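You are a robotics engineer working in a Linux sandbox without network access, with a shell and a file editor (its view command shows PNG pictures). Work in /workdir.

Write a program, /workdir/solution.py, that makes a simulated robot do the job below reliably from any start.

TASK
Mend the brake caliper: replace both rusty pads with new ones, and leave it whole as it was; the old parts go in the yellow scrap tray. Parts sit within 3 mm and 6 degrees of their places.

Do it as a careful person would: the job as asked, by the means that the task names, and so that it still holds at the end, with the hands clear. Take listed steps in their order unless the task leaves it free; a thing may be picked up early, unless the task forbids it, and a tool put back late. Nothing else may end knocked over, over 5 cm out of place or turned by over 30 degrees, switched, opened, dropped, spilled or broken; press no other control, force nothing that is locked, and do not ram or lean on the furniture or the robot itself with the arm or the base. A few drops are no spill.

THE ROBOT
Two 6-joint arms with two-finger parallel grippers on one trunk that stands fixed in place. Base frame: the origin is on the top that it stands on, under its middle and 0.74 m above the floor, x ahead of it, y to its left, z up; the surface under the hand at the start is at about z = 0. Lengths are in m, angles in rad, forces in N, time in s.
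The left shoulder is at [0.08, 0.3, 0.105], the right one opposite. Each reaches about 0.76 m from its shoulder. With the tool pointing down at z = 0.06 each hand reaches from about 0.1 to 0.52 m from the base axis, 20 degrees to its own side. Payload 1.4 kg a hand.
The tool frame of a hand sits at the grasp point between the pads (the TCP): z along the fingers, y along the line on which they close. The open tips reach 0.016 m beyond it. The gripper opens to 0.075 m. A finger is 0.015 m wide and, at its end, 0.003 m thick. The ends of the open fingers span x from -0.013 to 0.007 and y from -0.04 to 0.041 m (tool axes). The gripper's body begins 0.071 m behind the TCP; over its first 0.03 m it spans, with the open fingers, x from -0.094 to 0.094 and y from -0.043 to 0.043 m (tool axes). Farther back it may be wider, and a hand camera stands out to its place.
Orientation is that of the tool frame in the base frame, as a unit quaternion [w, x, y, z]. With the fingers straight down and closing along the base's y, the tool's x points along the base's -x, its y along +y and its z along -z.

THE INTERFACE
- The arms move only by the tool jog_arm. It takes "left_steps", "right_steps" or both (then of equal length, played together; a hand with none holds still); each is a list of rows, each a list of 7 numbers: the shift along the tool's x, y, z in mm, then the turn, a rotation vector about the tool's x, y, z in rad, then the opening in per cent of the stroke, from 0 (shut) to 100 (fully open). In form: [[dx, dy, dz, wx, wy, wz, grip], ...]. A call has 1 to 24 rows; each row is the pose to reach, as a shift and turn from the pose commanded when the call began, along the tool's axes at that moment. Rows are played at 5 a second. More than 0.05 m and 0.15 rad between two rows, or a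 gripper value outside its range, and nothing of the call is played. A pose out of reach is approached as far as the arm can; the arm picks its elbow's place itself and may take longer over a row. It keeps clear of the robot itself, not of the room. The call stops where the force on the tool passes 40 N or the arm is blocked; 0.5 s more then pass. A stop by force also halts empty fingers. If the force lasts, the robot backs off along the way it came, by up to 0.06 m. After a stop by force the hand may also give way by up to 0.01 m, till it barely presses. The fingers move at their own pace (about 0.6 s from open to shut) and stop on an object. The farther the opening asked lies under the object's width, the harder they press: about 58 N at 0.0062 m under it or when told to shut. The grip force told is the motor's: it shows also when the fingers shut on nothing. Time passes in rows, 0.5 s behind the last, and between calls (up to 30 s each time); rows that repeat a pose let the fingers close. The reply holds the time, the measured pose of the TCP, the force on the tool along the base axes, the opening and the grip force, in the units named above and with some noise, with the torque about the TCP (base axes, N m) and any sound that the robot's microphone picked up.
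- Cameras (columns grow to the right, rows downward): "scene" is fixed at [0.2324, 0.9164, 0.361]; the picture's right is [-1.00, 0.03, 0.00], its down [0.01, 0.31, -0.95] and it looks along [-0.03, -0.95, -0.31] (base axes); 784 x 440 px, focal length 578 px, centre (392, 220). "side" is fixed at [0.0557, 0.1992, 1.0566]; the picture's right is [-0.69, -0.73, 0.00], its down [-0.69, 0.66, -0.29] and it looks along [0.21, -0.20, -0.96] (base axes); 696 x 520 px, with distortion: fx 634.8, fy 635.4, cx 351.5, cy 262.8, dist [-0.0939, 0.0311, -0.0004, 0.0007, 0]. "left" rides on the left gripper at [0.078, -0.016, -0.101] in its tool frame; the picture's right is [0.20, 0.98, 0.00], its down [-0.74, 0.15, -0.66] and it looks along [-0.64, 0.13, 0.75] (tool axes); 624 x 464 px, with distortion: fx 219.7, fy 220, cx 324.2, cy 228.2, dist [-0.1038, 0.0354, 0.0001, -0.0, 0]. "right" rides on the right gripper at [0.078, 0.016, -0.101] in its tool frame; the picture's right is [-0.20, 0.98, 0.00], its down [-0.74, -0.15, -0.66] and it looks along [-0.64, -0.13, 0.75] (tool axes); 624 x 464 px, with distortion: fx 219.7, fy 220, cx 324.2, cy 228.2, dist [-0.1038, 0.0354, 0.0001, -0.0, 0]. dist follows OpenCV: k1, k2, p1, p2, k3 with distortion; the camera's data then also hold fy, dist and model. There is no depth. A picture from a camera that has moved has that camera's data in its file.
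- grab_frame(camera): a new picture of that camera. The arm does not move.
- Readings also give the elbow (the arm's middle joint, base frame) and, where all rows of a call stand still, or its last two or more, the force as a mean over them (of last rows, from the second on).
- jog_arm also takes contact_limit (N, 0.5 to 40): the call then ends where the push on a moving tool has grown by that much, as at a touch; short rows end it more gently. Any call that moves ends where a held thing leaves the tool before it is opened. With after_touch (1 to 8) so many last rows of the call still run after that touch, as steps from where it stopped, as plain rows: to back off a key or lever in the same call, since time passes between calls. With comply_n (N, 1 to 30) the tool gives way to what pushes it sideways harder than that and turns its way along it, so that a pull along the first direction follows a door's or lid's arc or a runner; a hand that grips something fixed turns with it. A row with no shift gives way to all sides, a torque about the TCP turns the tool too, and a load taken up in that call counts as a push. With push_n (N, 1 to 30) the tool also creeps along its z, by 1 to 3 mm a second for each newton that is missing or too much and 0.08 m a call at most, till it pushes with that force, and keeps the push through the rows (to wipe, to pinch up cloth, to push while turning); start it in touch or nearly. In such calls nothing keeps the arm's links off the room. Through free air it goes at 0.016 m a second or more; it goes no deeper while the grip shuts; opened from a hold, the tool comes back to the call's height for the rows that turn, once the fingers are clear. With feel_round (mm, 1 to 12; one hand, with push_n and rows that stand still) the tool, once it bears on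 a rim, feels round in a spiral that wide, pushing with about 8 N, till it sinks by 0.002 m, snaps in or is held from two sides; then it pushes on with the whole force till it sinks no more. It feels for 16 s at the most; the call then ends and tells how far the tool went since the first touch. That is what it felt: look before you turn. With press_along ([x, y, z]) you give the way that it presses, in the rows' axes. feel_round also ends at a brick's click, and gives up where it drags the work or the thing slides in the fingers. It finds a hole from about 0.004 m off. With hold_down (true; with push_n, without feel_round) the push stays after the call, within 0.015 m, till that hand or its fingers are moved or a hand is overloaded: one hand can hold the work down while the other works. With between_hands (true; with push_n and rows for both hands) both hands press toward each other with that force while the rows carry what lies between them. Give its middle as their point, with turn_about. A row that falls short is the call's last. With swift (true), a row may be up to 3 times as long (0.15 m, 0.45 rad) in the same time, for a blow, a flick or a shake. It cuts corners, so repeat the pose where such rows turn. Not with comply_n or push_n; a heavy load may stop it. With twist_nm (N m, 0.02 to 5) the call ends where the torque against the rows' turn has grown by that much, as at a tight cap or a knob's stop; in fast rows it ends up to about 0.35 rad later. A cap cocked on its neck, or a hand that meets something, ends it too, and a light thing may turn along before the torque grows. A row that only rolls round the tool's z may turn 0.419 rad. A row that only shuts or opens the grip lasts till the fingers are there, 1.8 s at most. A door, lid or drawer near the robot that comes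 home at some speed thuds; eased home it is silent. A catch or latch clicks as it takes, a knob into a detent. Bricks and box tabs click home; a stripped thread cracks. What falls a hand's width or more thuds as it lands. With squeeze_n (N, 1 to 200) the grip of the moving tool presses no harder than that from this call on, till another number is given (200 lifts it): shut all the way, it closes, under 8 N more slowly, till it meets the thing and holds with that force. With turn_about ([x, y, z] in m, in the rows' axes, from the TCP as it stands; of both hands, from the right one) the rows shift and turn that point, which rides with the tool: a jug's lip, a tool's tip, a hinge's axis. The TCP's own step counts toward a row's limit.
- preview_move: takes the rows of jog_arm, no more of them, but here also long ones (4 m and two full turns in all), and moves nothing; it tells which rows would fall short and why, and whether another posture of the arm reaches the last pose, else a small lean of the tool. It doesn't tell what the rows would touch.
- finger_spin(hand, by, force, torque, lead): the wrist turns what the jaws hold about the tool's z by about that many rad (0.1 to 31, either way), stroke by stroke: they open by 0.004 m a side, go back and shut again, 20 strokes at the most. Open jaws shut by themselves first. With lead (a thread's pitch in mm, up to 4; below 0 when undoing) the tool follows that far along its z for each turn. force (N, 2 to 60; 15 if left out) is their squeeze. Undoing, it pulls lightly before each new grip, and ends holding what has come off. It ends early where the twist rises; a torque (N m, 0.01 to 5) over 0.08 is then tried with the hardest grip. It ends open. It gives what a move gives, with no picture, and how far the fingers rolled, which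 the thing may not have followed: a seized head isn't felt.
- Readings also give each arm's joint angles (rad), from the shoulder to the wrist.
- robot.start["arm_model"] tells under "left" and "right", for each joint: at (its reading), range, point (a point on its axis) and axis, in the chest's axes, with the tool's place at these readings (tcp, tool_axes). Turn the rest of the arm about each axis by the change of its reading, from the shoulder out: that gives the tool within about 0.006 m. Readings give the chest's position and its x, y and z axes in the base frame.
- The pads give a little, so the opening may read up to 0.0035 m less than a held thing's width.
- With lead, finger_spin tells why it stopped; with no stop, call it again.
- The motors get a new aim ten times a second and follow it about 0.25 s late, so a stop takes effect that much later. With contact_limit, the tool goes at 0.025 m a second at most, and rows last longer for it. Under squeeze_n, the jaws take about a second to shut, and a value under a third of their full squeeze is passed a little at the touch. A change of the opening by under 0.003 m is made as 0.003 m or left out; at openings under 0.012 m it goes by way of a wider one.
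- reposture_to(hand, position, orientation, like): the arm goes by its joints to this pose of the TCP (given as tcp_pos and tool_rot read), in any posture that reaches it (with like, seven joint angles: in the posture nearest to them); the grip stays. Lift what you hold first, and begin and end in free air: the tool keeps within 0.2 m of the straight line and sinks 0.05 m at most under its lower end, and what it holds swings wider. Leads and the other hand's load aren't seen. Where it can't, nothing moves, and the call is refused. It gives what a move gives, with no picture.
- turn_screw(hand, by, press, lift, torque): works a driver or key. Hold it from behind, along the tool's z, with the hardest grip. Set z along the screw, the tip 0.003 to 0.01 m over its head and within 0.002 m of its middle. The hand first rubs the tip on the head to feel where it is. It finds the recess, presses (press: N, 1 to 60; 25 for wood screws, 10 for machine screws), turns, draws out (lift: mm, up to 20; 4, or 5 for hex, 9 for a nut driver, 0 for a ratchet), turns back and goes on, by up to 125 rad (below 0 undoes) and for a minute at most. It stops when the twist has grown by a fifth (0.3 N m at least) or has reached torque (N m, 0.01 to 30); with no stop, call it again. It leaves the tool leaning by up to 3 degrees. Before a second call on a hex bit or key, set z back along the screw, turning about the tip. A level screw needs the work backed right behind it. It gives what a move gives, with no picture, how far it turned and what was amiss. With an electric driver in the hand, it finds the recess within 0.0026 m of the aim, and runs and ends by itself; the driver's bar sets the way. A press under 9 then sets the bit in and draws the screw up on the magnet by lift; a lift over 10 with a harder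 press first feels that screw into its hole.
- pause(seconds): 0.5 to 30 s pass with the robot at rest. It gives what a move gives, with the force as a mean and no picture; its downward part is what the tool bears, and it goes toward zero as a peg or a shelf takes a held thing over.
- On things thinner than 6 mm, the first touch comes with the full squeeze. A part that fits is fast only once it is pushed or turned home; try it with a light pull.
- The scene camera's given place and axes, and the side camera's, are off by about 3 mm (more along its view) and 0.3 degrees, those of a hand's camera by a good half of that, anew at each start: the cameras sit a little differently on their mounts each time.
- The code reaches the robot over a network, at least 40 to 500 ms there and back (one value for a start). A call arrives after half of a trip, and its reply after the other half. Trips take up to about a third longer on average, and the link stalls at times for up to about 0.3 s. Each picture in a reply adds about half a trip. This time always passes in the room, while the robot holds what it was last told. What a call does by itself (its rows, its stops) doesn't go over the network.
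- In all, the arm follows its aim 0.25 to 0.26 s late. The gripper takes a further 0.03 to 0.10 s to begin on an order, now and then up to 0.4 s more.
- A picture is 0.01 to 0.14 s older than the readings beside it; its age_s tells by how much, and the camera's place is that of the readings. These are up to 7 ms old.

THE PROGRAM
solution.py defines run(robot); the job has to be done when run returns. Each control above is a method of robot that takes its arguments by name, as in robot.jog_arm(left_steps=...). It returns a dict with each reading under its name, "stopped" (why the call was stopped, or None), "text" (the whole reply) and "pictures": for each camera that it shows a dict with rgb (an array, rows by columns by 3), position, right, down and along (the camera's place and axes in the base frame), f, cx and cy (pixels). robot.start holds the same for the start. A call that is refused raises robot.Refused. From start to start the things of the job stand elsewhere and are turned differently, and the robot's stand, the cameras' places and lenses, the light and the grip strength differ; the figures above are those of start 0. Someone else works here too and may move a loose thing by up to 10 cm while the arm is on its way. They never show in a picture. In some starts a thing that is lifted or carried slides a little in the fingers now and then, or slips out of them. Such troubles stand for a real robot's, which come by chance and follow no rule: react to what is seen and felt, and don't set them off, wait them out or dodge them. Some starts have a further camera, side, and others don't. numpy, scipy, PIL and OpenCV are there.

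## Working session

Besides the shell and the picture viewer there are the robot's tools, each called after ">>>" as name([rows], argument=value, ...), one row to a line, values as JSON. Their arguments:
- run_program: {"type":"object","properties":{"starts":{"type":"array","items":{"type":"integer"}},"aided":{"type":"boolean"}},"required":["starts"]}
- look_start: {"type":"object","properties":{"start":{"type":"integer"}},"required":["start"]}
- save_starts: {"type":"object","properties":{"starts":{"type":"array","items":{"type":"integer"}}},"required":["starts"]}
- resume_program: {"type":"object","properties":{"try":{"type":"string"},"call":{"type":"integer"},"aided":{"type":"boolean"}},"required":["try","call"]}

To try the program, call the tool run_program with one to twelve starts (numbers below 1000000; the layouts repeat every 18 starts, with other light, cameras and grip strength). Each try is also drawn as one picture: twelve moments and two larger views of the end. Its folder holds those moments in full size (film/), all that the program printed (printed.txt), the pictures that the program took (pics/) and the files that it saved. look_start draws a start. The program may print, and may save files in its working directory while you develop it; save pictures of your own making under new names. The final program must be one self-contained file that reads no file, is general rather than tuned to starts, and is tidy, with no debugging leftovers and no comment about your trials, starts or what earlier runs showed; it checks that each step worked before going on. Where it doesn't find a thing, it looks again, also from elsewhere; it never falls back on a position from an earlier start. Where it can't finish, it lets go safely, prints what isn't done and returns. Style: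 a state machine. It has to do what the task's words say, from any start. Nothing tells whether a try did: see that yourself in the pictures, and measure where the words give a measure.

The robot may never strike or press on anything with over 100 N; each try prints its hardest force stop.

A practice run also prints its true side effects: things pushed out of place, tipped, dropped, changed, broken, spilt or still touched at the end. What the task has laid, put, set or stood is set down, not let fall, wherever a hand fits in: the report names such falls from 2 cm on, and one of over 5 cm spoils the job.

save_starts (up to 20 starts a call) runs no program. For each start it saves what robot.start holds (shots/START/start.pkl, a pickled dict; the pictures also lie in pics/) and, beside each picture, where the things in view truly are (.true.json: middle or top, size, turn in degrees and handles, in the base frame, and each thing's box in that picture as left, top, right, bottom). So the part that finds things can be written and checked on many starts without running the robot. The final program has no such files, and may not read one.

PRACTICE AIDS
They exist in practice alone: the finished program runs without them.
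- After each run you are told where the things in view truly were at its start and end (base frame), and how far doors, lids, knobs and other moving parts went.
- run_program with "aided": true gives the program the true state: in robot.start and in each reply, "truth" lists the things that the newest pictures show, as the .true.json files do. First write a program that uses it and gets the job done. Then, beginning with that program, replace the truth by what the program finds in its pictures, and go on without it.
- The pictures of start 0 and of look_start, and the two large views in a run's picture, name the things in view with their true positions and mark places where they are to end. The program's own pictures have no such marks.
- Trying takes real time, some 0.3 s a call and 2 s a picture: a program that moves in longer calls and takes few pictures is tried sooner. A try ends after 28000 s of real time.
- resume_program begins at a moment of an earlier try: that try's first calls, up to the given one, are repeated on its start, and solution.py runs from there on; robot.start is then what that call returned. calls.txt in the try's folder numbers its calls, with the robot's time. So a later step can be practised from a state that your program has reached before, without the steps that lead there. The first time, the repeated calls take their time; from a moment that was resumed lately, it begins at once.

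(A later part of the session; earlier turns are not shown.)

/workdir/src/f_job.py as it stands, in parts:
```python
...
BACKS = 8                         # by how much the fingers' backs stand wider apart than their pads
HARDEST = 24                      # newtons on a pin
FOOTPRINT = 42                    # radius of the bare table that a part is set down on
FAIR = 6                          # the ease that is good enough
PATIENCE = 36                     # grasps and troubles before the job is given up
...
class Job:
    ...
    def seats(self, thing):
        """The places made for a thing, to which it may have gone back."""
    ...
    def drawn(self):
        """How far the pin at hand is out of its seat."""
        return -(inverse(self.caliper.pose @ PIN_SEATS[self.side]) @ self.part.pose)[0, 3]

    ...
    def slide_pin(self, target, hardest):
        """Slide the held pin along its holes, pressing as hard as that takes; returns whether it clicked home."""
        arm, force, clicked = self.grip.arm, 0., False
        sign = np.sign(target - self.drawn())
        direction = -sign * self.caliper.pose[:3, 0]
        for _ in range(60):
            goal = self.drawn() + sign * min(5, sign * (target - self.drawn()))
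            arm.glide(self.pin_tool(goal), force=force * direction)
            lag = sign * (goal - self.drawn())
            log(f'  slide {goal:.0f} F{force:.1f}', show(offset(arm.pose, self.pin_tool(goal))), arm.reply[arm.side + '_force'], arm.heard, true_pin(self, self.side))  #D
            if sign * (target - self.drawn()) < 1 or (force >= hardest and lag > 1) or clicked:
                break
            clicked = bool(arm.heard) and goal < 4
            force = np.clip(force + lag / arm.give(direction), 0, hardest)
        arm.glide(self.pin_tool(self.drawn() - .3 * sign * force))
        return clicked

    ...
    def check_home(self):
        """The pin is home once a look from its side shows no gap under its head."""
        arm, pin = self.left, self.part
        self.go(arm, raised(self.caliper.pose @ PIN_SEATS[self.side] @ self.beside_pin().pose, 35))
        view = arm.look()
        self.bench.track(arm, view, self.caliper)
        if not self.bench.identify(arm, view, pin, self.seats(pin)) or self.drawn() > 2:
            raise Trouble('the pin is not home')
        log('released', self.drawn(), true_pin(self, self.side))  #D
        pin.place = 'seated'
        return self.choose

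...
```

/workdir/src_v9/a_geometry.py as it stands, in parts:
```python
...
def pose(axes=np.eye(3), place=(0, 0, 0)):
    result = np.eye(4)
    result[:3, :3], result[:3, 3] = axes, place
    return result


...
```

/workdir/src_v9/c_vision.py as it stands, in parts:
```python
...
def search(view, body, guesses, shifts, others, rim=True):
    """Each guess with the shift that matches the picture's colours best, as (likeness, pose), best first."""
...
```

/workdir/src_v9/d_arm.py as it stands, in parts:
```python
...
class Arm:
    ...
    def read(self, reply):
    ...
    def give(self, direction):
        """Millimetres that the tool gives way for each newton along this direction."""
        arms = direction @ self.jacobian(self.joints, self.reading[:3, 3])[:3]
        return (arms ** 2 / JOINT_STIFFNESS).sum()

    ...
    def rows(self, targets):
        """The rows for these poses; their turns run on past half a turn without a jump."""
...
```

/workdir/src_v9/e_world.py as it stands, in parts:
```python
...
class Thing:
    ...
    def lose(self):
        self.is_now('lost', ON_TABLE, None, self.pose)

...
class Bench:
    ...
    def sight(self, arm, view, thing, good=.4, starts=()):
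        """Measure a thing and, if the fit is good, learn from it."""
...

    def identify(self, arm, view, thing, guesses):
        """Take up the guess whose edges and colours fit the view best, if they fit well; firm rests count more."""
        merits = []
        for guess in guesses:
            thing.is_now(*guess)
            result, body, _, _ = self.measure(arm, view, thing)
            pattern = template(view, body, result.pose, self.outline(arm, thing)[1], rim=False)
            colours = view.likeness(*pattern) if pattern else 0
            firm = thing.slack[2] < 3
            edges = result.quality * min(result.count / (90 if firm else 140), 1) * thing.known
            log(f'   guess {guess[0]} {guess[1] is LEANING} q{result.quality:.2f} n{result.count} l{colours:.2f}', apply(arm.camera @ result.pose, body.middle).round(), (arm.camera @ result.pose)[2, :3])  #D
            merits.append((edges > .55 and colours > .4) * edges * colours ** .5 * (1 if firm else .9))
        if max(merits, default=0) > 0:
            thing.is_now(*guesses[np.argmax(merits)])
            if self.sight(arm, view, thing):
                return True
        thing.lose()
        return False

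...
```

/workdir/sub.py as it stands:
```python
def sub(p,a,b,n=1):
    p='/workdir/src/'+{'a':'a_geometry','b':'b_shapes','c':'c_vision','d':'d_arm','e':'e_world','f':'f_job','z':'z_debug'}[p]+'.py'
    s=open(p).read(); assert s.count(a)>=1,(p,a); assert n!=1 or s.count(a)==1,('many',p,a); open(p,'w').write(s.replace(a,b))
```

```bash
cd /workdir && for s in 304; do echo "=== $s"; awk '/^== check_home/{n++} n>=1' runs/042_start$s/out.txt | grep -v '   guess' | cut -c1-170 | head -130; done
```

```text
=== 304
== check_home pin -1 675.8
  #76 n144 caliper q0.79 n578 l0.82 [-0.2 -0.3 -0.1 -0.0 0.0 0.0] 
  #76 n145 pin q0.69 n139 l0.74 [0.1 0.1 -0.1 -0.0 0.1 0.1] 
released -0.1 []
== take pin 1 680.7
  #77 n146 caliper q0.79 n812 l0.81 [0.6 -0.1 1.1 -0.1 -0.2 0.1] 
  #77 n147 pin q0.66 n235 l0.66 [-0.6 -0.0 0.1 -0.0 0.0 0.2] 
  #78 n148 caliper q0.76 n664 l0.85 [-0.4 -1.0 0.1 -0.1 -0.0 -0.1] 
  #78 n149 pin q0.61 n184 l0.73 [-0.0 -0.1 -0.2 -0.0 -0.1 0.1] 
grasp pin 13.3 [0.8 -0.1 -0.1 -0.1 -0.4 -0.1]
== press_pin pin 1 696.1
  slide 66 F0.0 [-0.4 0.8 0.1 0.1 0.3 0.2] [-1.7, 0.4, -1.8]  []
  slide 61 F0.1 [-0.5 0.8 0.0 0.1 -0.2 -0.1] [-0.2, -2.3, 0.3]  []
  slide 57 F0.3 [-0.2 1.2 -0.7 0.0 -0.2 -0.1] [-1.4, -0.1, 0.3]  []
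  slide 52 F0.3 [-0.1 0.9 -1.3 0.1 -0.2 -0.1] [-3.2, 1.9, 1.0]  []
  slide 47 F0.3 [-3.5 1.5 -1.4 0.1 0.8 -0.3] [-4.9, 0.3, 1.8]  []
  slide 45 F1.3 [-4.1 1.8 -1.8 0.2 0.8 -0.2] [-4.7, 1.8, 1.1]  []
  slide 45 F2.5 [-4.4 1.4 -1.4 0.3 1.0 -0.1] [-5.8, 1.4, 0.1]  []
  slide 44 F3.7 [-4.5 1.6 -1.2 0.2 1.0 -0.0] [-3.6, 0.5, 2.9]  []
  slide 43 F5.0 [-4.5 1.8 -1.0 0.0 0.8 0.0] [-5.0, 0.3, 2.7]  []
  slide 43 F6.2 [0.3 1.1 0.7 -0.1 -0.1 0.5] [-5.7, 1.3, -0.6]  []
  slide 38 F6.1 [-3.3 2.0 0.5 0.1 0.5 0.2] [-10.3, 1.1, 0.3]  []
  slide 36 F7.0 [-4.5 2.1 -0.1 -0.0 0.9 0.1] [-12.0, 0.1, 0.9]  []
  slide 35 F8.3 [-4.3 2.4 -0.1 -0.3 1.0 0.1] [-11.3, -0.4, 5.4]  []
  slide 35 F9.4 [-4.5 2.4 -0.2 -0.2 1.4 0.3] [-14.9, 0.8, 3.2]  []
  slide 34 F10.7 [-4.1 2.3 0.5 -0.1 1.5 0.3] [-15.2, 3.6, 0.0]  []
  slide 34 F11.8 [-4.6 2.5 0.6 -0.1 1.4 0.3] [-12.9, -0.6, 2.5]  []
  slide 33 F13.1 [-4.5 2.2 0.8 0.0 1.4 0.3] [-15.4, 3.1, -2.1]  []
  slide 33 F14.3 [3.2 1.6 3.1 0.3 -0.7 0.9] [-13.3, 2.4, -2.5]  []
  slide 25 F13.4 [2.6 1.9 2.9 0.4 -0.5 0.9] [-15.1, 1.7, -3.3]  []
  slide 17 F12.7 [2.2 2.0 2.5 0.1 -0.4 0.6] [-15.1, 2.3, -2.8]  []
  slide 10 F12.1 [1.4 1.8 2.2 0.2 -0.3 0.5] [-14.3, 2.4, -1.7]  []
  slide 3 F11.7 [0.5 2.1 2.2 0.1 -0.3 0.6] [-13.1, 0.0, -0.8]  []
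  slide -2 F11.5 [-0.3 2.4 1.9 -0.0 0.2 0.5] [-13.8, 0.6, -2.7] snap []
  slide -7 F11.6 [-3.6 2.3 1.9 -0.1 1.2 0.4] [-17.1, 0.4, 1.3]  []
== check_home pin 1 732.0
  #79 n150 caliper q0.80 n790 l0.93 [-0.0 -0.3 -0.2 -0.0 -0.0 -0.1] 
TROUBLE the pin is not home []
== regroup pin 1 736.9
== look_for pin 1 741.0
  #80 n151 caliper q0.83 n978 l0.85 [0.2 2.1 -0.8 0.2 0.1 0.1] 
  #80 n152 tray q0.97 n91 l0.97 [-1.6 0.5 -0.3 -0.0 0.0 0.3] 
discover pin [(0.79, array([379., 484.,   6.]), -50), (0.77, array([373., 428.,   6.]), -40), (0.64, array([271., 357.,   6.]), 90)]
  #80 n153 pin q0.70 n171 l0.75 [-0.1 -0.0 0.1 -0.0 0.1 0.2] 
found pin ajar [292.9 181.9 87.8 -0.1 0.4 1.5] []
== take pin 1 744.9
  #81 n154 caliper q0.71 n647 l0.86 [-0.2 -0.0 0.0 0.1 0.0 -0.0] 
  #81 n155 pin q0.53 n101 l0.81 [0.3 0.0 0.0 -0.0 0.0 0.1] 
  #82 n156 caliper q0.66 n577 l0.87 [0.3 0.6 0.7 -0.0 -0.1 0.2] BAD
  #82 n157 caliper q0.59 n501 l0.87 [0.1 0.5 0.3 -0.0 -0.0 0.1] 
  #82 n158 pin q0.57 n80 l0.74 [0.0 -0.0 -0.2 0.0 -0.3 0.0] 
grasp pin 12.9 [0.2 0.2 -0.0 -0.3 -0.1 0.1]
== press_pin pin 1 760.7
  slide -5 F0.0 [-4.3 1.1 -0.0 -0.1 1.0 -0.2] [-6.9, 0.8, 5.1]  []
  slide -6 F1.1 [-4.5 1.1 0.2 0.1 1.6 -0.1] [-6.0, 0.7, 2.6]  []
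  slide -6 F2.3 [-4.7 1.1 0.5 0.2 1.5 -0.2] [-5.1, -0.5, 4.4]  []
  slide -6 F3.5 [-4.6 1.2 0.8 0.1 1.2 -0.2] [-5.3, -0.1, -0.1]  []
  slide -7 F4.6 [-4.4 1.1 0.8 0.2 1.5 -0.1] [-6.9, 0.4, 1.8]  []
  slide -7 F5.8 [-4.6 1.3 0.9 0.2 1.4 -0.0] [-11.4, 0.3, 2.2]  []
  slide -8 F6.9 [-4.8 1.5 1.1 0.0 1.2 -0.0] [-8.7, -1.5, 3.1]  []
  slide -8 F8.2 [-4.6 1.5 1.3 -0.1 1.2 0.0] [-9.3, -1.2, 5.5]  []
  slide -8 F9.3 [-4.6 1.8 1.6 -0.2 1.5 0.1] [-13.2, -0.2, -1.9]  []
  slide -8 F10.5 [-4.4 1.7 2.1 -0.1 1.7 0.1] [-11.4, -0.4, -0.4]  []
  slide -9 F11.6 [-4.7 1.8 2.1 -0.1 1.6 0.2] [-14.2, -0.1, -2.3]  []
  slide -9 F12.8 [-4.5 2.0 2.2 -0.2 1.5 0.3] [-14.4, -1.3, 0.4]  []
  slide -9 F14.0 [-4.3 2.0 2.3 -0.2 1.6 0.3] [-14.6, -1.3, 4.3]  []
  slide -10 F15.0 [-4.5 2.2 2.5 -0.1 1.7 0.2] [-20.1, 0.1, -3.2]  []
  slide -10 F16.2 [-4.6 2.3 2.6 -0.2 1.6 0.4] [-17.8, -2.1, 1.2]  []
  slide -10 F17.3 [-4.6 2.1 3.1 -0.5 1.7 0.3] [-17.2, -1.7, -3.2]  []
  slide -11 F18.5 [-4.5 2.2 3.2 -0.6 1.7 0.4] [-23.4, 0.6, -7.1]  []
  slide -11 F19.7 [-4.5 2.2 3.2 -0.4 1.5 0.3] [-24.2, 0.5, -3.6]  []
  slide -11 F20.8 [-4.6 2.2 3.6 -0.6 1.9 0.4] [-20.0, -2.2, -2.3]  []
  slide -12 F22.0 [-4.5 2.3 4.3 -0.7 1.9 0.5] [-18.8, -3.5, -5.5]  []
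  slide -12 F23.1 [-10.1 0.4 1.9 -0.8 3.4 0.2] [-4.4, 1.6, -4.5]  []
  slide -6 F24.0 [-5.3 0.0 3.0 -1.2 2.8 0.2] [7.1, -3.7, -15.0]  []
  slide 39 F0.0 [-86.3 28.4 8.0 4.0 21.8 -4.8] [-1.1, 1.1, -0.5] pop []
TEXT left hand out of reach, approached as far as the arm can: row 8 (row 8: joint 4 at its end (1 is at the shoulder); short by 0.01 m and 0.0 rad)
  #83 n159 pin q0.83 n91 l0.67 [-0.6 0.1 -1.4 -0.0 0.0 -0.1] 
    in hand [-0.0 -0.1 1.6 -0.0 0.0 0.1] 12.5
  #83 n160 caliper q0.82 n510 l0.75 [-1.1 -2.3 0.1 -0.2 0.1 -0.2] 
TEXT left hand out of reach, approached as far as the arm can: row 1 (row 1: joint 4 at its end (1 is at the shoulder); short by 0.01 m and 0.0 rad)
TEXT left hand out of reach, approached as far as the arm can: row 1 (row 1: joint 4 at its end (1 is at the shoulder); short by 0.009 m and 0.0 rad)
TEXT left hand out of reach, approached as far as the arm can: row 1 (row 1: joint 4 at its end (1 is at the shoulder); short by 0.008 m and 0.0 rad)
TEXT left hand out of reach, approached as far as the arm can: row 1 (row 1: joint 4 at its end (1 is at the shoulder); short by 0.007 m and 0.0 rad)
  slide 211 F0.0 [-6.1 38.3 33.3 4.3 23.4 -4.5] [0.9, 0.3, 0.1]  []
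TEXT left hand out of reach, approached as far as the arm can: row 1 (row 1: joint 4 at its end (1 is at the shoulder); short by 0.009 m and 0.017 rad)
  slide 214 F3.1 [-4.7 38.6 32.6 4.2 23.3 -4.7] [1.5, -0.1, 1.3]  []
TEXT left hand out of reach, approached as far as the arm can: row 1 (row 1: joint 4 at its end (1 is at the shoulder); short by 0.007 m and 0.017 rad)
  slide 216 F5.7 [-5.7 37.2 32.2 4.0 22.7 -4.4] [1.2, -0.7, -0.4]  []
TEXT left hand out of reach, approached as far as the arm can: row 1 (row 1: joint 4 at its end (1 is at the shoulder); short by 0.009 m and 0.017 rad)
  slide 219 F8.8 [-4.7 36.6 31.1 3.9 22.2 -4.4] [0.5, 0.2, 0.2]  []
TEXT left hand out of reach, approached as far as the arm can: row 1 (row 1: joint 4 at its end (1 is at the shoulder); short by 0.009 m and 0.035 rad)
  slide 221 F11.4 [-4.9 35.6 30.3 4.0 22.3 -4.4] [0.6, 0.1, -1.3]  []
TEXT left hand out of reach, approached as far as the arm can: row 1 (row 1: joint 4 at its end (1 is at the shoulder); short by 0.007 m and 0.035 rad)
  slide 223 F14.2 [-3.9 35.4 29.6 4.0 21.2 -4.3] [2.6, 0.9, -1.4]  []
TEXT left hand out of reach, approached as far as the arm can: row 1 (row 1: joint 4 at its end (1 is at the shoulder); short by 0.011 m and 0.052 rad)
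  slide 224 F16.6 [-4.2 34.7 29.2 3.8 20.5 -4.5] [1.4, 0.5, 0.5]  []
TEXT left hand out of reach, approached as far as the arm can: row 1 (row 1: joint 4 at its end (1 is at the shoulder); short by 0.007 m and 0.035 rad)
  slide 225 F19.1 [-4.3 34.0 28.3 3.6 19.8 -4.2] [-0.1, -0.8, 0.1]  []
TEXT left hand out of reach, approached as far as the arm can: row 1 (row 1: joint 4 at its end (1 is at the shoulder); short by 0.005 m and 0.035 rad)
  slide 226 F21.6 [-3.7 33.6 27.3 3.7 19.0 -4.5] [0.6, -0.1, -0.5]  []
TEXT left hand out of reach, approached as far as the arm can: row 1 (row 1: joint 4 at its end (1 is at the shoulder); short by 0.003 m and 0.035 rad)
  slide 227 F23.9 [-4.4 31.1 26.9 3.5 17.0 -4.5] [-0.3, -0.5, -0.9]  []
TEXT left hand out of reach, approached as far as the arm can: row 1 (row 1: joint 4 at its end (1 is at the shoulder); short by 0.005 m and 0.035 rad)
  slide 228 F24.0 [-4.1 31.0 26.0 3.3 16.6 -4.5] [-0.1, -0.5, 0.4]  []
TEXT left hand out of reach, approached as far as the arm can: row 1 (row 1: joint 4 at its end (1 is at the shoulder); short by 0.009 m and 0.0 rad)
TEXT left hand out of reach, approached as far as the arm can: row 1 (row 1: joint 4 at its end (1 is at the shoulder); short by 0.008 m and 0.0 rad)
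  slide 231 F0.0 [-6.3 28.8 24.1 2.9 16.5 -4.2] [0.6, -0.5, 1.1]  []
TEXT left hand out of reach, approached as far as the arm can: row 1 (row 1: joint 4 at its end (1 is at the shoulder); short by 0.006 m and 0.0 rad)
  slide 234 F3.2 [-8.1 27.3 23.0 2.8 16.5 -4.3] [0.8, 0.6, 0.9]  []
TEXT left hand out of reach, approached as far as the arm can: row 1 (row 1: joint 4 at its end (1 is at the shoulder); short by 0.008 m and 0.0 rad)
  slide 239 F7.1 [-5.0 27.8 22.2 2.9 16.4 -4.2] [1.1, -0.1, -2.1]  []
TEXT left hand out of reach, approached as far as the arm can: row 1 (row 1: joint 4 at its end (1 is at the shoulder); short by 0.009 m and 0.017 rad)
  slide 240 F9.8 [-6.1 26.8 22.1 2.8 16.3 -4.2] [-0.3, 1.1, -2.2]  []
TEXT left hand out of reach, approached as far as the arm can: row 1 (row 1: joint 4 at its end (1 is at the shoulder); short by 0.009 m and 0.017 rad)
  slide 243 F12.8 [-5.1 27.1 21.4 2.8 16.4 -4.4] [1.0, 0.2, -0.8]  []
TEXT left hand out of reach, approached as far as the arm can: row 1 (row 1: joint 4 at its end (1 is at the shoulder); short by 0.006 m and 0.017 rad)
  slide 245 F15.5 [-6.6 25.3 20.4 2.6 15.7 -4.1] [1.5, 0.5, -2.6]  []
TEXT left hand out of reach, approached as far as the arm can: row 1 (row 1: joint 4 at its end (1 is at the shoulder); short by 0.008 m and 0.017 rad)
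  slide 248 F18.6 [-6.5 22.9 20.2 1.8 14.6 -4.3] [1.1, 0.0, -0.3]  []
TEXT left hand out of reach, approached as far as the arm can: row 2 (row 2: joint 4 at its end (1 is at the shoulder); short by 0.01 m and 0.035 rad)
  slide 251 F21.6 [-11.6 18.5 18.2 0.7 12.7 -4.3] [0.4, -0.6, 0.1]  []
TEXT left hand out of reach, approached as far as the arm can: row 2 (row 2: joint 4 at its end (1 is at the shoulder); short by 0.008 m and 0.035 rad)
  slide 259 F24.0 [-14.4 13.2 16.0 -0.4 10.1 -5.0] [0.3, -0.3, 0.9]  []
TEXT left hand out of reach, approached as far as the arm can: row 6 (row 6: joint 4, 6 at its end (1 is at the shoulder); short by 0.012 m and 0.017 rad)
  #84 n161 pin q0.77 n96 l0.73 [-0.0 -0.1 -0.0 0.0 -0.7 0.4] 
    in hand [-0.0 -0.1 1.5 -0.0 -0.6 -0.4] 12.5
  #84 n162 caliper q0.72 n203 l0.81 [-1.8 -4.0 -0.5 -0.4 0.2 -0.3] 
TEXT left hand out of reach, approached as far as the arm can: row 2 (row 2: joint 4, 6 at its end (1 is at the shoulder); short by 0.013 m and 0.017 rad)
TEXT left hand out of reach, approached as far as the arm can: row 2 (row 2: joint 4, 6 at its end (1 is at the shoulder); short by 0.013 m and 0.017 rad)
```

```bash
cd /workdir && for s in 303; do echo "=== $s"; awk '/^== check_home/{n++} n>=1' runs/042_start$s/out.txt | grep -v '   guess' | cut -c1-170 | head -75; done
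```

```text
=== 303
== check_home pin -1 536.3
  #76 n150 caliper q0.77 n574 l0.82 [0.2 0.2 0.1 -0.0 0.0 0.2] 
TROUBLE the pin is not home []
== regroup pin -1 540.7
== look_for pin -1 543.8
  #77 n151 caliper q0.82 n899 l0.94 [1.3 0.6 0.1 -0.0 -0.1 0.4] 
  #77 n152 holder q0.93 n428 l0.84 [-2.9 -1.4 0.4 -0.0 0.0 -0.5] 
discover pin []
  #77 n153 pin q0.71 n162 l0.66 [2.5 0.1 0.1 -0.0 0.2 0.1] 
found pin ajar [298.4 135.0 88.0 0.0 0.5 1.6] []
== take pin -1 546.9
  #78 n154 caliper q0.68 n603 l0.87 [0.2 -1.7 0.6 -0.2 -0.1 -0.2] 
  #78 n155 pin q0.59 n107 l0.84 [-0.8 -0.1 -0.0 -0.0 -0.1 0.5] 
  #79 n156 caliper q0.66 n471 l0.91 [-0.4 -1.1 0.5 -0.2 -0.0 -0.1] BAD
  #79 n157 caliper q0.64 n467 l0.92 [-0.3 -1.0 0.4 -0.1 -0.0 -0.1] 
  #79 n158 pin q0.63 n91 l0.79 [-0.0 0.1 -0.1 -0.0 -0.2 -0.1] 
grasp pin 12.8 [0.6 0.8 -0.2 -0.1 -0.3 0.3]
== press_pin pin -1 559.8
  slide -3 F0.0 [-3.9 1.4 -0.2 0.4 0.8 -0.3] [-4.5, 1.7, 2.2]  []
  slide -4 F1.1 [-4.6 1.5 -0.3 0.4 0.9 -0.1] [-5.2, -0.8, 6.2]  []
  slide -4 F2.3 [-4.7 1.7 -0.5 0.3 1.2 -0.2] [-4.3, 0.5, 8.0]  []
  slide -4 F3.6 [-4.4 2.0 -0.3 0.4 1.2 -0.1] [-9.8, 1.5, 5.8]  []
  slide -5 F4.8 [-4.8 1.8 0.1 0.1 1.3 -0.1] [-9.5, 0.7, 4.0]  []
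  slide -5 F6.1 [-4.6 1.6 0.1 0.1 1.2 -0.1] [-12.0, 2.1, 4.6]  []
  slide -5 F7.3 [-4.6 1.5 0.3 0.4 1.5 -0.0] [-12.9, 2.4, 4.3]  []
  slide -6 F8.5 [-4.7 1.7 0.6 0.2 1.3 0.1] [-14.3, 1.3, 3.1]  []
  slide -6 F9.8 [-4.2 2.0 0.7 0.1 1.3 0.0] [-16.4, 2.4, 1.5]  []
  slide -7 F10.9 [-4.5 2.1 1.2 0.0 1.5 0.1] [-16.8, 0.7, 1.2]  []
  slide -7 F12.2 [-4.8 1.9 1.5 0.1 1.7 0.2] [-16.9, 2.4, -1.9]  []
  slide -7 F13.5 [-4.5 2.0 1.5 -0.1 1.6 0.2] [-13.6, 0.2, 1.9]  []
  slide -7 F14.7 [-4.2 2.2 1.5 -0.0 1.9 0.2] [-22.3, 3.0, -0.5]  []
  slide -8 F15.8 [-4.5 2.1 1.6 -0.0 2.0 0.2] [-22.0, 3.8, -0.5]  []
  slide -8 F17.0 [-4.8 2.4 1.8 -0.1 1.9 0.4] [-20.0, -2.4, 2.0]  []
  slide -8 F18.3 [-4.6 2.4 2.0 0.1 2.1 0.3] [-23.1, 3.6, -4.1]  []
  slide -9 F19.5 [-4.3 2.7 2.3 -0.1 2.2 0.4] [-20.9, -2.2, 0.4]  []
  slide -9 F20.7 [-4.4 2.6 2.3 -0.1 2.2 0.5] [-27.2, 1.9, -1.6]  []
  slide -10 F21.9 [-4.2 2.9 2.6 -0.2 2.4 0.6] [-28.6, 1.0, -1.6]  []
TROUBLE the left hand was stopped: stopped in row 1 (left hand): the arm was blocked; the commanded pose is now the measured one []
== regroup pin -1 579.3
== press_pin pin -1 579.3
  slide -3 F0.0 [-4.4 1.6 -0.9 0.6 0.6 0.1] [-8.4, 0.5, 6.3]  []
  slide -4 F1.2 [-4.7 1.5 -0.5 0.6 0.6 0.0] [-6.4, -0.6, 9.1]  []
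  slide -4 F2.4 [-4.3 1.8 -0.6 0.5 0.8 0.1] [-11.9, 0.9, 6.7]  []
  slide -5 F3.6 [-3.8 2.1 0.0 -0.1 0.5 0.1] [-7.1, -0.9, 6.4]  []
  slide -6 F4.6 [-4.4 1.9 -0.2 0.0 0.7 -0.0] [-12.2, 0.1, 5.0]  []
  slide -7 F5.8 [-4.3 2.3 -0.0 0.1 0.9 0.1] [-15.0, -1.2, 3.1]  []
  slide -7 F6.9 [-4.7 2.2 0.2 0.4 1.3 0.2] [-16.0, 0.7, 3.8]  []
  slide -8 F8.2 [-4.7 2.0 0.3 0.3 1.2 0.1] [-13.6, 0.7, 5.3]  []
  slide -8 F9.5 [-4.8 2.3 0.5 0.1 1.0 0.1] [-17.1, 0.8, 3.0]  []
  slide -8 F10.8 [-4.4 2.4 0.9 0.0 1.2 0.2] [-15.8, -2.5, 4.3]  []
  slide -8 F11.9 [-4.7 2.2 1.0 0.3 1.0 0.2] [-17.9, 2.4, 0.8]  []
  slide -9 F13.2 [-4.5 2.5 1.5 0.0 1.3 0.1] [-14.1, -1.9, 1.7]  []
  slide -9 F14.4 [-4.4 2.6 1.3 -0.1 1.2 0.2] [-21.7, 1.4, -0.9]  []
  slide -10 F15.6 [-4.5 2.9 1.3 0.1 1.4 0.4] [-23.6, -1.7, 2.2]  []
  slide -10 F16.8 [-4.7 2.8 1.5 -0.0 1.6 0.2] [-26.3, 0.3, 0.4]  []
  slide -10 F18.0 [-4.5 2.9 1.5 -0.0 1.6 0.2] [-27.1, -0.6, 3.6]  []
  slide -11 F19.2 [-4.2 3.1 1.6 -0.0 1.8 0.2] [-22.5, -1.1, 4.4]  []
  slide -11 F20.3 [-4.5 3.2 1.7 0.0 1.9 0.4] [-29.8, 0.2, 0.6]  []
TROUBLE the left hand was stopped: stopped in row 1 (left hand): the arm was blocked; the commanded pose is now the measured one []
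== regroup pin -1 598.0
== unload pin -1 598.0
== take pin -1 601.6
  #80 n159 caliper q0.67 n584 l0.89 [0.8 -0.1 0.6 -0.0 -0.1 0.0] 
  #80 n160 pin q0.67 n117 l0.82 [0.9 -0.2 0.0 0.0 -0.0 0.5] 
  #81 n161 caliper q0.67 n491 l0.88 [0.4 0.4 0.3 -0.1 -0.1 0.2] 
  #81 n162 pin q0.54 n77 l0.84 [0.1 -0.1 -0.0 0.0 -0.1 0.1] 
grasp pin 12.8 [0.6 -0.1 -0.3 0.1 -0.0 -0.0]
== press_pin pin -1 609.6
  slide -6 F0.0 [-4.2 0.7 -0.7 -0.6 1.4 -0.2] [-4.7, 0.0, 2.0]  []
  slide -7 F1.1 [-4.6 0.8 -0.3 -0.2 1.6 -0.3] [-3.6, -0.4, 3.4]  []
  slide -7 F2.4 [-4.7 1.0 0.2 -0.2 1.6 -0.3] [-6.5, 0.4, 0.4]  []
  slide -7 F3.7 [-4.6 1.2 0.6 -0.3 1.6 -0.3] [-3.7, -1.5, 1.0]  []
  slide -7 F4.9 [-4.5 1.2 0.6 -0.3 1.5 -0.3] [-5.5, -1.6, 2.4]  []
  slide -8 F6.1 [-4.2 1.3 0.8 -0.6 1.6 -0.2] [-9.8, 0.2, -2.0]  []
  slide -8 F7.3 [-3.9 1.1 1.2 -0.5 1.6 -0.0] [-10.6, 2.5, -2.6]  []
```

```bash
cd /workdir && ls runs/042_start304 | head; awk '$0 ~ /^[0-9]/' runs/042_start304/calls.txt | sed -n '1,3p' | cut -c1-300; grep -n -E ' (77[5-9]|78[0-9]|79[0-2])\.[0-9]' runs/042_start304/calls.txt | cut -c1-260 | head -30
```

```text
calls.txt
film
film.png
log.pkl
out.txt
pics
printed.txt
solution.py
1 2.6 s jog_arm
2 3.0 s grab_frame
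3 6.2 s jog_arm
516:516 775.8 s jog_arm
517:517 777.1 s jog_arm
518:518 778.1 s jog_arm
519:519 779.2 s jog_arm
520:520 780.3 s jog_arm
521:521 781.4 s jog_arm
522:522 782.5 s jog_arm
523:523 783.6 s jog_arm
524:524 784.7 s jog_arm
525:525 786.2 s jog_arm
526:526 787.3 s jog_arm
527:527 790.4 s jog_arm
528:528 791.9 s jog_arm
```

```bash
cd /workdir && cp solution.py /tmp/dev_build.py && cat > solution.py <<'EOF'
def run(robot):
    print(robot.start.get('stopped'))
    print(robot.start['text'][:1500])
EOF
cat runs/*/out.txt | grep -c '^== press_pin'; python - <<'EOF'
import glob,re
import numpy as np
res={'draw_pin':[], 'press_pin':[]}
for f in sorted(glob.glob('/workdir/runs/*/out.txt')):
    st=None; mx=0
    for l in open(f):
        if l.startswith('=='):
            if st in res and mx>0: res[st].append((mx,f.split('/')[3]))
            st=l.split()[1]; mx=0
        m=re.match(r'  slide \S+ F([\d.]+)',l)
        if m: mx=max(mx,float(m.group(1)))
for k,v in res.items():
    a=np.array([x[0] for x in v]); print(k,len(a),np.histogram(a,[0,4.5,8,10,12,14,16,18,20,22,25,40])[0])
    print([x for x in v if x[0]>18])
EOF
```

```text
170
draw_pin 87 [26  1 17 29 11  3  0  0  0  0  0]
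[]
press_pin 170 [ 0  0 13 45 53 15  6  5  8 21  4]
[(25.0, '014_start1'), (23.7, '014_start1'), (23.6, '014_start1'), (23.8, '014_start1'), (23.6, '014_start1'), (29.7, '014_start4'), (26.4, '014_start4'), (26.9, '014_start4'), (24.0, '017_start5'), (19.7, '035_start112'), (24.0, '042_start300'), (24.0, '042_start300'), (24.0, '042_start301'), (24.0, '042_start301'), (24.0, '042_start301'), (24.0, '042_start301'), (24.0, '042_start301'), (23.4, '042_start301'), (21.0, '042_start301'), (24.0, '042_start301'), (21.9, '042_start303'), (20.3, '042_start303'), (24.0, '042_start303'), (22.9, '042_start303'), (21.9, '042_start303'), (19.5, '042_start303'), (21.8, '042_start303'), (19.4, '042_start303'), (20.8, '042_start303'), (19.5, '042_start303'), (21.7, '042_start303'), (19.6, '042_start303'), (21.8, '042_start303'), (24.0, '042_start304'), (24.0, '042_start304'), (24.0, '042_start308'), (24.0, '042_start308'), (24.0, '042_start310')]
```

>>> resume_program(try="042_start304", call=525)

```text
start 304: the program ran to its end; ended at 786 s after 0 calls; force stops 0; side effects: bp pin0 is still touched; picture: runs/043_start304/film.png
truly, at the start (base frame, m): new blue pad middle [0.351, -0.086, 0.043], turned -78.0 degrees; new blue pad middle [0.419, -0.071, 0.043], turned -78.0 degrees; pad spring middle [0.36, 0.15, 0.087], turned -90.0 degrees; pad pin middle [0.352, 0.174, 0.087], turned -90.0 degrees; pad pin middle [0.352, 0.126, 0.087], turned -90.0 degrees; rusty pad middle [0.346, 0.15, 0.063], turned -90.0 degrees; rusty pad middle [0.374, 0.15, 0.063], turned 90.0 degrees; scrap top [0.32, 0.405, 0.004], turned -90.0 degrees; yellow scrap tray middle [0.32, 0.405, 0.014], turned -90.0 degrees; leaflet middle [0.581, 0.305, 0.133],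 turned -83.0 degrees; pad holder middle [0.385, -0.078, 0.013], turned -78.0 degrees; copper grease can middle [0.67, -0.37, 0.108], turned -105.0 degrees; brake fluid bottle middle [0.68, -0.27, 0.088], turned -90.0 degrees; engine oil bottle middle [0.67, -0.6, 0.112], turned -82.0 degrees; brake pad box middle [0.67, 0.64, 0.038], turned -86.0 degrees
truly, at the end (base frame, m): new blue pad middle [0.346, 0.151, 0.063], turned -90.0 degrees; new blue pad middle [0.374, 0.15, 0.063], turned 90.0 degrees; pad spring middle [0.361, 0.15, 0.087], turned -90.0 degrees; pad pin middle [0.352, 0.174, 0.087], turned -91.0 degrees; pad pin middle [0.352, 0.126, 0.087], turned -90.0 degrees; rusty pad middle [0.341, 0.359, 0.012], turned 19.0 degrees; rusty pad middle [0.34, 0.451, 0.012], turned 175.0 degrees; scrap top [0.32, 0.405, 0.004], turned -90.0 degrees; yellow scrap tray middle [0.32, 0.405, 0.014], turned -90.0 degrees; pad holder middle [0.385, -0.078, 0.013], turned -78.0 degrees; leaflet middle [0.581, 0.305, 0.133], turned -83.0 degrees
None
clock: 786.2
left_tcp_pos: [0.3, 0.1688, 0.1026]
left_tool_rot: [0.244, 0.034, 0.969, -0.026]
left_force: [-3.6, 2.1, -4.3]
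left_ft_torque: [-0.06, -0.15, -0.05]
left_grip_width: 0.0129
left_grip_force: 59.9
left_joint angles: [0.548, -0.265, 0.0, 2.171, 0.775, 1.759, 0.433]
left_elbow: [0.0181, 0.3258, 0.3601]
right_tcp_pos: [0.1888, -0.4933, 0.1705]
right_tool_rot: [0.139, 0.472, 0.865, -0.099]
right_force: [0.8, -0.2, -0.5]
right_ft_torque: [0.0, 0.0, -0.04]
right_grip_width: 0.0257
right_grip_force: 0.0
right_joint angles: [-0.949, -0.279, 0.0, 1.88, 1.204, 1.628, 0.038]
right_elbow: [0.029, -0.257, 0.3589]
left joints allow a turn about the tool's z of: [2.618, -1.571]
chest position: [-0.0001, 0.0001, 0.1052]
chest axes: [[1.0, 0.0, 0.0], [0.0, 1.0, 0.0], [0.0, 0.0, 1.0]]
```

```bash
cd /workdir && awk '/^== press_pin/{n++} n>=1' runs/042_start310/out.txt | grep -v '   guess' | cut -c1-140 | head -110 | awk 'NR%1==0' | grep -E 'slide|==|released' | awk '{print}' | head -100 | cut -c1-110
```

```text
== press_pin pin -1 512.5
  slide 70 F0.0 [-0.7 0.3 0.8 0.4 0.1 0.2] [-0.8, 1.0, -0.9]  []
  slide 66 F0.3 [0.5 0.6 0.8 0.4 0.1 0.2] [-0.2, -0.1, -0.7]  []
  slide 60 F0.1 [-0.1 -0.1 1.4 0.3 0.3 0.2] [-0.6, 0.9, -1.0]  []
  slide 56 F0.1 [1.0 0.4 1.1 0.3 0.3 0.2] [-0.4, -0.5, -0.5]  []
  slide 50 F0.0 [-2.8 0.9 0.7 0.1 1.1 0.2] [-2.2, -1.5, 1.9]  []
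  slide 48 F1.1 [-3.7 1.4 0.7 0.2 1.0 -0.1] [-3.6, -1.4, 1.2]  []
  slide 46 F2.5 [-4.0 1.6 0.9 -0.0 1.5 0.0] [-6.5, 0.1, 2.8]  []
  slide 46 F4.0 [-4.2 1.0 1.4 -0.0 1.6 0.4] [-7.4, 1.9, 0.7]  []
  slide 45 F5.6 [-3.0 0.6 1.3 -0.0 1.4 0.5] [-6.8, 1.7, 1.6]  []
  slide 43 F6.7 [-1.1 0.8 1.2 0.1 0.6 0.8] [-5.9, 2.9, 1.1]  []
  slide 39 F7.2 [-3.1 1.2 1.8 -0.0 1.1 0.5] [-11.7, -0.1, 2.9]  []
  slide 37 F8.3 [-3.6 1.5 1.8 0.1 1.3 0.7] [-12.1, 0.9, 0.6]  []
  slide 36 F9.6 [-2.7 1.8 2.3 -0.1 1.4 0.4] [-12.5, -2.5, 4.1]  []
  slide 34 F10.7 [-1.0 1.4 2.1 0.2 1.2 0.8] [-11.0, 2.6, -0.2]  []
  slide 30 F11.1 [-0.4 1.3 2.2 0.1 1.0 0.6] [-10.5, 1.3, -0.4]  []
  slide 26 F11.2 [-0.8 1.3 2.0 0.2 1.1 0.8] [-13.4, 0.1, 3.4]  []
  slide 22 F11.6 [0.5 1.7 2.3 -0.1 0.9 0.9] [-11.8, -0.1, -0.2]  []
  slide 16 F11.4 [0.5 1.7 2.2 -0.1 0.8 0.8] [-12.4, 0.0, 3.0]  []
  slide 11 F11.3 [-0.6 1.7 2.1 -0.1 0.6 0.8] [-14.1, 1.4, 4.6]  []
  slide 6 F11.5 [1.4 1.6 2.3 0.1 0.8 0.7] [-11.5, 0.7, 0.0]  []
  slide 0 F11.1 [-0.9 2.0 2.2 0.1 0.7 0.8] [-11.4, 0.3, -0.2]  []
  slide -4 F11.4 [-2.9 2.3 1.9 -0.1 1.4 0.6] [-17.8, -0.2, 9.5] snap []
  slide -6 F12.4 [-4.4 2.2 2.3 0.1 1.7 0.5] [-17.0, 1.9, 1.9]  []
== check_home pin -1 540.0
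released -0.06 []
== take pin 1 544.8
== press_pin pin 1 560.6
  slide 69 F0.0 [-0.5 0.4 0.3 0.4 0.2 0.3] [0.0, 0.5, -0.4]  []
  slide 64 F0.2 [-0.8 -0.0 -0.0 0.5 0.2 0.3] [-0.8, 1.4, -0.8]  []
  slide 60 F0.5 [-0.4 -0.1 -0.6 0.2 0.0 0.4] [-0.9, 0.9, -0.4]  []
  slide 56 F0.7 [-0.6 0.3 -0.8 0.7 -0.3 0.0] [-0.7, 0.2, -0.9]  []
  slide 51 F0.9 [-1.4 0.8 -0.3 0.6 0.3 -0.1] [-2.3, 1.0, 0.2]  []
  slide 48 F1.4 [-3.4 1.1 -0.9 0.4 1.2 0.1] [-6.0, -1.1, 5.1]  []
  slide 46 F2.8 [-4.5 1.2 -0.8 0.2 1.8 0.2] [-8.5, 0.0, 3.7]  []
  slide 46 F4.6 [-4.5 1.4 -0.8 0.2 1.6 0.2] [-7.7, -0.2, 6.5]  []
  slide 46 F6.3 [-4.1 1.3 -0.1 -0.0 1.8 0.3] [-10.8, -1.1, 5.6]  []
  slide 45 F7.9 [-4.1 1.6 -0.0 -0.1 2.0 0.3] [-11.6, -1.1, 7.1]  []
  slide 44 F9.6 [-4.3 1.8 -0.0 -0.1 2.0 0.5] [-15.6, -0.3, 9.1]  []
  slide 44 F11.2 [-4.7 2.1 0.3 0.0 2.1 0.5] [-14.3, -0.4, 9.7]  []
  slide 43 F13.1 [-4.5 2.1 0.7 -0.2 2.1 0.5] [-17.6, -0.5, 6.9]  []
  slide 43 F14.8 [2.5 1.3 1.5 -0.2 -0.1 0.9] [-13.0, -0.2, 3.7]  []
  slide 36 F13.9 [1.6 1.5 2.0 -0.0 0.1 0.9] [-8.8, 0.5, -1.8]  []
  slide 29 F13.3 [6.1 0.5 2.6 0.0 -1.5 1.2] [-9.0, 1.4, -2.1]  []
  slide 18 F11.0 [6.1 1.1 2.4 0.3 -1.6 0.8] [-7.8, -1.3, 1.7]  []
  slide 7 F8.7 [5.1 1.5 2.1 0.2 -1.4 0.9] [-8.9, 1.9, 1.5] snap []
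  slide -4 F6.8 [-3.5 1.8 1.3 -0.2 0.6 0.2] [-14.1, 1.7, 9.6]  []
  slide -5 F8.0 [-4.5 2.2 1.4 -0.3 1.1 0.3] [-15.8, -0.5, 10.1]  []
  slide -5 F9.6 [-4.5 2.2 1.5 -0.1 1.6 0.3] [-17.4, 0.7, 11.1]  []
  slide -6 F11.1 [-4.6 2.3 2.2 0.2 1.7 0.4] [-15.3, 3.2, 5.1]  []
  slide -6 F12.7 [-4.4 2.5 2.2 0.1 1.6 0.4] [-19.5, 1.2, 7.4]  []
  slide -7 F14.2 [-4.6 2.4 2.5 0.3 2.1 0.5] [-20.6, 0.9, 5.0]  []
  slide -7 F15.7 [-4.3 2.7 2.7 0.3 2.1 0.5] [-22.8, 1.5, 5.4]  []
  slide -7 F17.2 [-4.1 3.1 2.3 -0.1 2.0 0.7] [-24.1, -1.5, 10.8]  []
  slide -8 F18.6 [-4.7 3.1 2.4 -0.1 2.2 0.7] [-25.1, 1.3, 6.9]  []
  slide -8 F20.2 [-4.4 3.3 2.4 -0.0 2.4 0.7] [-25.2, 1.8, 12.4]  []
  slide -8 F21.7 [-4.4 3.3 2.8 -0.1 2.4 0.8] [-27.7, 0.1, 10.0]  []
  slide -9 F23.2 [-4.4 3.4 2.8 -0.1 2.4 0.9] [-27.9, -0.8, 10.8]  []
  slide -9 F24.0 [-4.5 3.6 2.9 -0.2 2.4 0.9] [-31.2, -0.5, 8.8]  []
== check_home pin 1 596.3
released -0.07 []
== withdraw pin 1 601.0
== report pin 1 608.5
```

```bash
cd /workdir && python - <<'EOF'
import glob,re
import numpy as np
# force at which blocked / silently relaxed
for f in sorted(glob.glob('/workdir/runs/04[2]*/out.txt')):
    L=open(f).read().split('\n')
    prev=None
    for i,l in enumerate(L):
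        m=re.match(r'  slide (\S+) F([\d.]+) \[(\S+) .*\] \[(\S+),',l)
        if m:
            g,F,dx,fx=map(float,m.groups())
            if prev and prev[1]>15 and F>15 and abs(fx)<9 and dx<-7: print(f.split('/')[3],'relaxed',prev,(g,F,dx,fx))
            prev=(g,F,dx,fx)
        elif 'blocked' in l: print(f.split('/')[3],'blocked after',prev); prev=None
        elif l.startswith('=='): prev=None
EOF
```

```text
042_start301 blocked after (-10.0, 23.4, -4.3, -28.2)
042_start301 blocked after (-10.0, 21.0, -4.5, -23.7)
042_start303 blocked after (-10.0, 21.9, -4.2, -28.6)
042_start303 blocked after (-11.0, 20.3, -4.5, -29.8)
042_start303 blocked after (25.0, 22.9, -4.1, -20.4)
042_start303 blocked after (-10.0, 21.9, -4.3, -19.4)
042_start303 blocked after (-11.0, 19.5, -4.5, -27.6)
042_start303 blocked after (-12.0, 21.8, -4.0, -22.6)
042_start303 blocked after (-12.0, 19.4, -4.4, -20.6)
042_start303 blocked after (-11.0, 20.8, -4.5, -21.2)
042_start303 blocked after (-11.0, 19.5, -4.6, -24.7)
042_start303 blocked after (-11.0, 21.7, -4.8, -22.7)
042_start303 blocked after (-11.0, 19.6, -4.2, -22.5)
042_start303 blocked after (-11.0, 21.8, -4.6, -18.9)
042_start304 relaxed (-12.0, 22.0, -4.5, -18.8) (-12.0, 23.1, -10.1, -4.4)
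042_start304 relaxed (248.0, 18.6, -6.5, 1.1) (251.0, 21.6, -11.6, 0.4)
042_start304 relaxed (251.0, 21.6, -11.6, 0.4) (259.0, 24.0, -14.4, 0.3)
042_start304 relaxed (410.0, 19.0, -43.3, 1.9) (449.0, 24.0, -40.1, 1.4)
042_start304 relaxed (661.0, 15.5, 1.7, -1.6) (657.0, 15.5, -10.0, -0.1)
```

```bash
cd /workdir && cp /tmp/dev_build.py solution.py; grep -n -B48 -A45 'slide 25 F22.9' runs/042_start303/out.txt | grep -v guess | cut -c1-120 | awk 'NR<14 || NR%3==0 || /==|TROUBLE|grasp|released/' | head -70; python - <<'EOF'
import glob,re
import numpy as np
R=[]
for f in sorted(glob.glob('/workdir/runs/0[234]*/out.txt')):
    st=None; rows=[]
    for l in list(open(f))+['== end']:
        if l.startswith('=='):
            if st=='press_pin' and rows and rows[0][0]>50:
                k=next((i for i,r in enumerate(rows) if r[3]),len(rows)-1)
                m=max(rows[:k+1],key=lambda r:r[1])
                R.append((m[1],m[0],rows[k][0]+rows[k][2]*-1,rows[k][3],f.split('/')[3]))
            st=l.split()[1]; rows=[]
        m=re.match(r'  slide (\S+) F([\d.]+) \[(\S+) ',l)
        if m: rows.append((float(m.group(1)),float(m.group(2)),float(m.group(3)),'snap' in l))
R.sort(reverse=True)
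print(len(R)); print(*R[:10],sep='\n'); print('drawn at snap',np.percentile([r[2] for r in R if r[3]],[0,5,50,95,100]), 'no snap',[r for r in R if not r[3]])
EOF
```

```text
540-  #82 n164 pin q0.65 n137 l0.83 [0.2 0.0 -0.0 -0.0 0.1 0.2] 
541-released -0.2 []
542-== take pin 1 639.8
543-  #83 n165 caliper q0.77 n766 l0.86 [0.3 -2.0 1.6 -0.2 -0.2 -0.3] 
544-  #83 n166 pin q0.74 n250 l0.80 [-0.6 -0.1 0.1 -0.0 0.0 0.2] 
545-  #84 n167 caliper q0.71 n612 l0.80 [0.8 0.1 1.0 -0.1 -0.2 0.2] 
546-  #84 n168 pin q0.66 n194 l0.76 [0.1 0.2 -0.3 -0.0 -0.2 0.0] 
547-grasp pin 12.8 [-0.7 0.2 0.1 0.2 0.3 -0.0]
548-== press_pin pin 1 654.0
549-  slide 66 F0.0 [0.2 1.2 -0.2 0.2 0.5 -0.2] [-1.2, 0.0, -0.7]  []
550-  slide 60 F0.0 [0.6 1.0 0.5 0.3 0.4 -0.1] [-0.7, 0.6, -1.7]  []
551-  slide 55 F0.0 [0.2 0.9 -0.2 0.2 0.4 -0.1] [-1.0, 0.7, -2.0]  []
552-  slide 50 F0.0 [-3.3 0.7 -0.5 0.3 1.1 -0.2] [-3.0, 1.1, 0.6]  []
554-  slide 47 F2.1 [-4.2 1.0 0.0 0.3 1.6 -0.3] [-2.5, -1.3, 0.2]  []
557-  slide 42 F4.9 [-2.2 0.5 1.8 0.2 0.7 0.2] [-7.9, 0.9, -2.4]  []
560-  slide 38 F7.7 [-4.6 1.6 2.7 0.2 1.5 -0.1] [-11.4, 0.2, -0.8]  []
563-  slide 36 F11.2 [-3.6 0.9 3.6 -0.3 1.7 0.3] [-15.8, 0.3, -4.4]  []
566-  slide 33 F14.4 [-3.6 1.1 3.9 -0.4 1.6 0.4] [-16.1, 0.9, -7.1]  []
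569-  slide 30 F17.6 [-3.8 1.1 4.5 -0.3 1.8 0.5] [-15.1, 0.5, -8.3]  []
572-  slide 27 F20.6 [-4.1 1.0 5.4 -0.4 1.8 0.6] [-15.9, 0.4, -13.2]  []
575-TROUBLE the left hand was stopped: stopped in row 1 (left hand): the arm was blocked; the commanded pose is now the 
576-== regroup pin 1 679.1
577-== press_pin pin 1 679.1
578-  slide 29 F0.0 [-4.2 1.2 0.2 0.1 0.9 0.0] [-4.5, -1.5, 7.9]  []
581-  slide 28 F3.5 [-4.7 1.3 0.9 -0.0 1.5 0.0] [-9.1, 0.6, 0.9]  []
584-  slide 27 F7.2 [-3.6 1.5 1.0 0.1 1.2 0.2] [-9.8, -2.2, 1.2]  []
587-  slide 20 F9.4 [0.1 1.7 2.3 -0.2 0.3 0.2] [-11.0, 0.6, -3.1]  []
590-  slide 7 F10.0 [-1.0 1.1 2.7 -0.3 0.6 0.5] [-13.2, 0.5, -3.5]  []
593-  slide -6 F10.5 [-4.6 1.6 2.6 -0.1 1.5 0.4] [-18.7, -0.6, -1.2]  []
594-== check_home pin 1 699.5
617-TROUBLE the pin is not home []
618-== regroup pin 1 703.9
619-== look_for pin 1 703.9
111
(24.0, 683.0, 776.3, False, '042_start304')
(22.9, 25.0, 29.1, False, '042_start303')
(19.7, 31.0, -3.9, True, '035_start112')
(17.1, 21.0, -6.4, True, '028_start109')
(17.0, -6.0, -4.0, True, '026_start106')
(16.7, 30.0, -3.3, True, '026_start108')
(16.6, -4.0, -3.2, True, '037_start160')
(16.3, 30.0, -2.6, True, '028_start112')
(15.2, 29.0, -5.8, True, '036_start129')
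(15.0, 34.0, -1.4, True, '026_start105')
drawn at snap [-8.9  -5.68 -2.7  -0.3   1.9 ] no snap [(24.0, 683.0, 776.3, False, '042_start304'), (22.9, 25.0, 29.1, False, '042_start303')]
```

```bash
cd /workdir && python - <<'EOF'
exec(open('/workdir/sub.py').read())
sub('f',"""HARDEST = 24                      # newtons on a pin
""","""HARDEST = 24                      # newtons on a pin
LEAD = 70                         # how far the command may run ahead of the hand before the arm counts as blocked
""")
sub('f',"""        direction = -sign * self.caliper.pose[:3, 0]
""","""        direction = -sign * self.caliper.pose[:3, 0]
        hardest = min(hardest, LEAD / arm.give(direction))
""")
sub('f',"clicked = bool(arm.heard) and goal < 4","clicked = bool(arm.heard) and self.drawn() < 5")
sub('f',"self.bench.identify(arm, view, pin, self.seats(pin)) or","self.bench.identify(arm, view, pin, self.seats(pin), .3) or")
sub('e',"def identify(self, arm, view, thing, guesses):","def identify(self, arm, view, thing, guesses, good=.55):")
sub('e',"merits.append((edges > .55 and colours > .4)","merits.append((edges > good and colours > .4)")
sub('e',"""            if self.sight(arm, view, thing):
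                return True
        thing.lose()""","""            if self.sight(arm, view, thing, good - .15):
                return True
        thing.lose()""")
EOF
python - <<'EOF'
import glob,re
import numpy as np
# best and runner-up in check_home views
for f in sorted(glob.glob('/workdir/runs/042*/out.txt')):
    L=open(f).read().split('\n'); out=[]
    for i,l in enumerate(L):
        if l.startswith('== check_home'):
            g=[re.search(r'q([\d.]+) n(\d+) l([\d.]+)',x).groups() for x in L[i+1:i+25] if x.startswith('   guess')][:21]
            if not g: continue
            m=[float(q)*min(int(n)/90,1)*float(c)**.5 for q,n,c in g]
            out.append(f'{g[0][0]}/{g[0][1]}/{g[0][2]} m{m[0]:.2f}|{max(m[2:]):.2f}')
    print(f.split('/')[3][-3:],out[:3])
EOF
```

```text
300 ['0.52/103/0.86 m0.48|0.20', '0.48/95/0.77 m0.42|0.13', '0.60/95/0.68 m0.49|0.16']
301 ['0.50/101/0.82 m0.45|0.15', '0.45/92/0.77 m0.39|0.18', '0.43/96/0.79 m0.38|0.16']
302 ['0.65/127/0.79 m0.58|0.23', '0.66/151/0.88 m0.62|0.17']
303 ['0.52/100/0.79 m0.46|0.16', '0.65/137/0.83 m0.59|0.20', '0.47/93/0.80 m0.42|0.13']
304 ['0.67/137/0.74 m0.58|0.20', '0.51/121/0.77 m0.45|0.17']
305 ['0.64/143/0.67 m0.52|0.17', '0.62/137/0.68 m0.51|0.15']
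306 ['0.63/139/0.63 m0.50|0.16', '0.61/158/0.80 m0.55|0.17']
307 ['0.62/138/0.81 m0.56|0.20', '0.60/154/0.82 m0.54|0.20']
308 ['0.62/119/0.59 m0.48|0.23', '0.49/126/0.75 m0.42|0.17', '0.45/121/0.78 m0.40|0.15']
309 ['0.68/144/0.65 m0.55|0.18', '0.56/127/0.68 m0.46|0.16']
310 ['0.62/119/0.62 m0.49|0.15', '0.56/124/0.64 m0.45|0.18']
311 ['0.65/131/0.83 m0.59|0.24', '0.73/176/0.87 m0.68|0.25']
```

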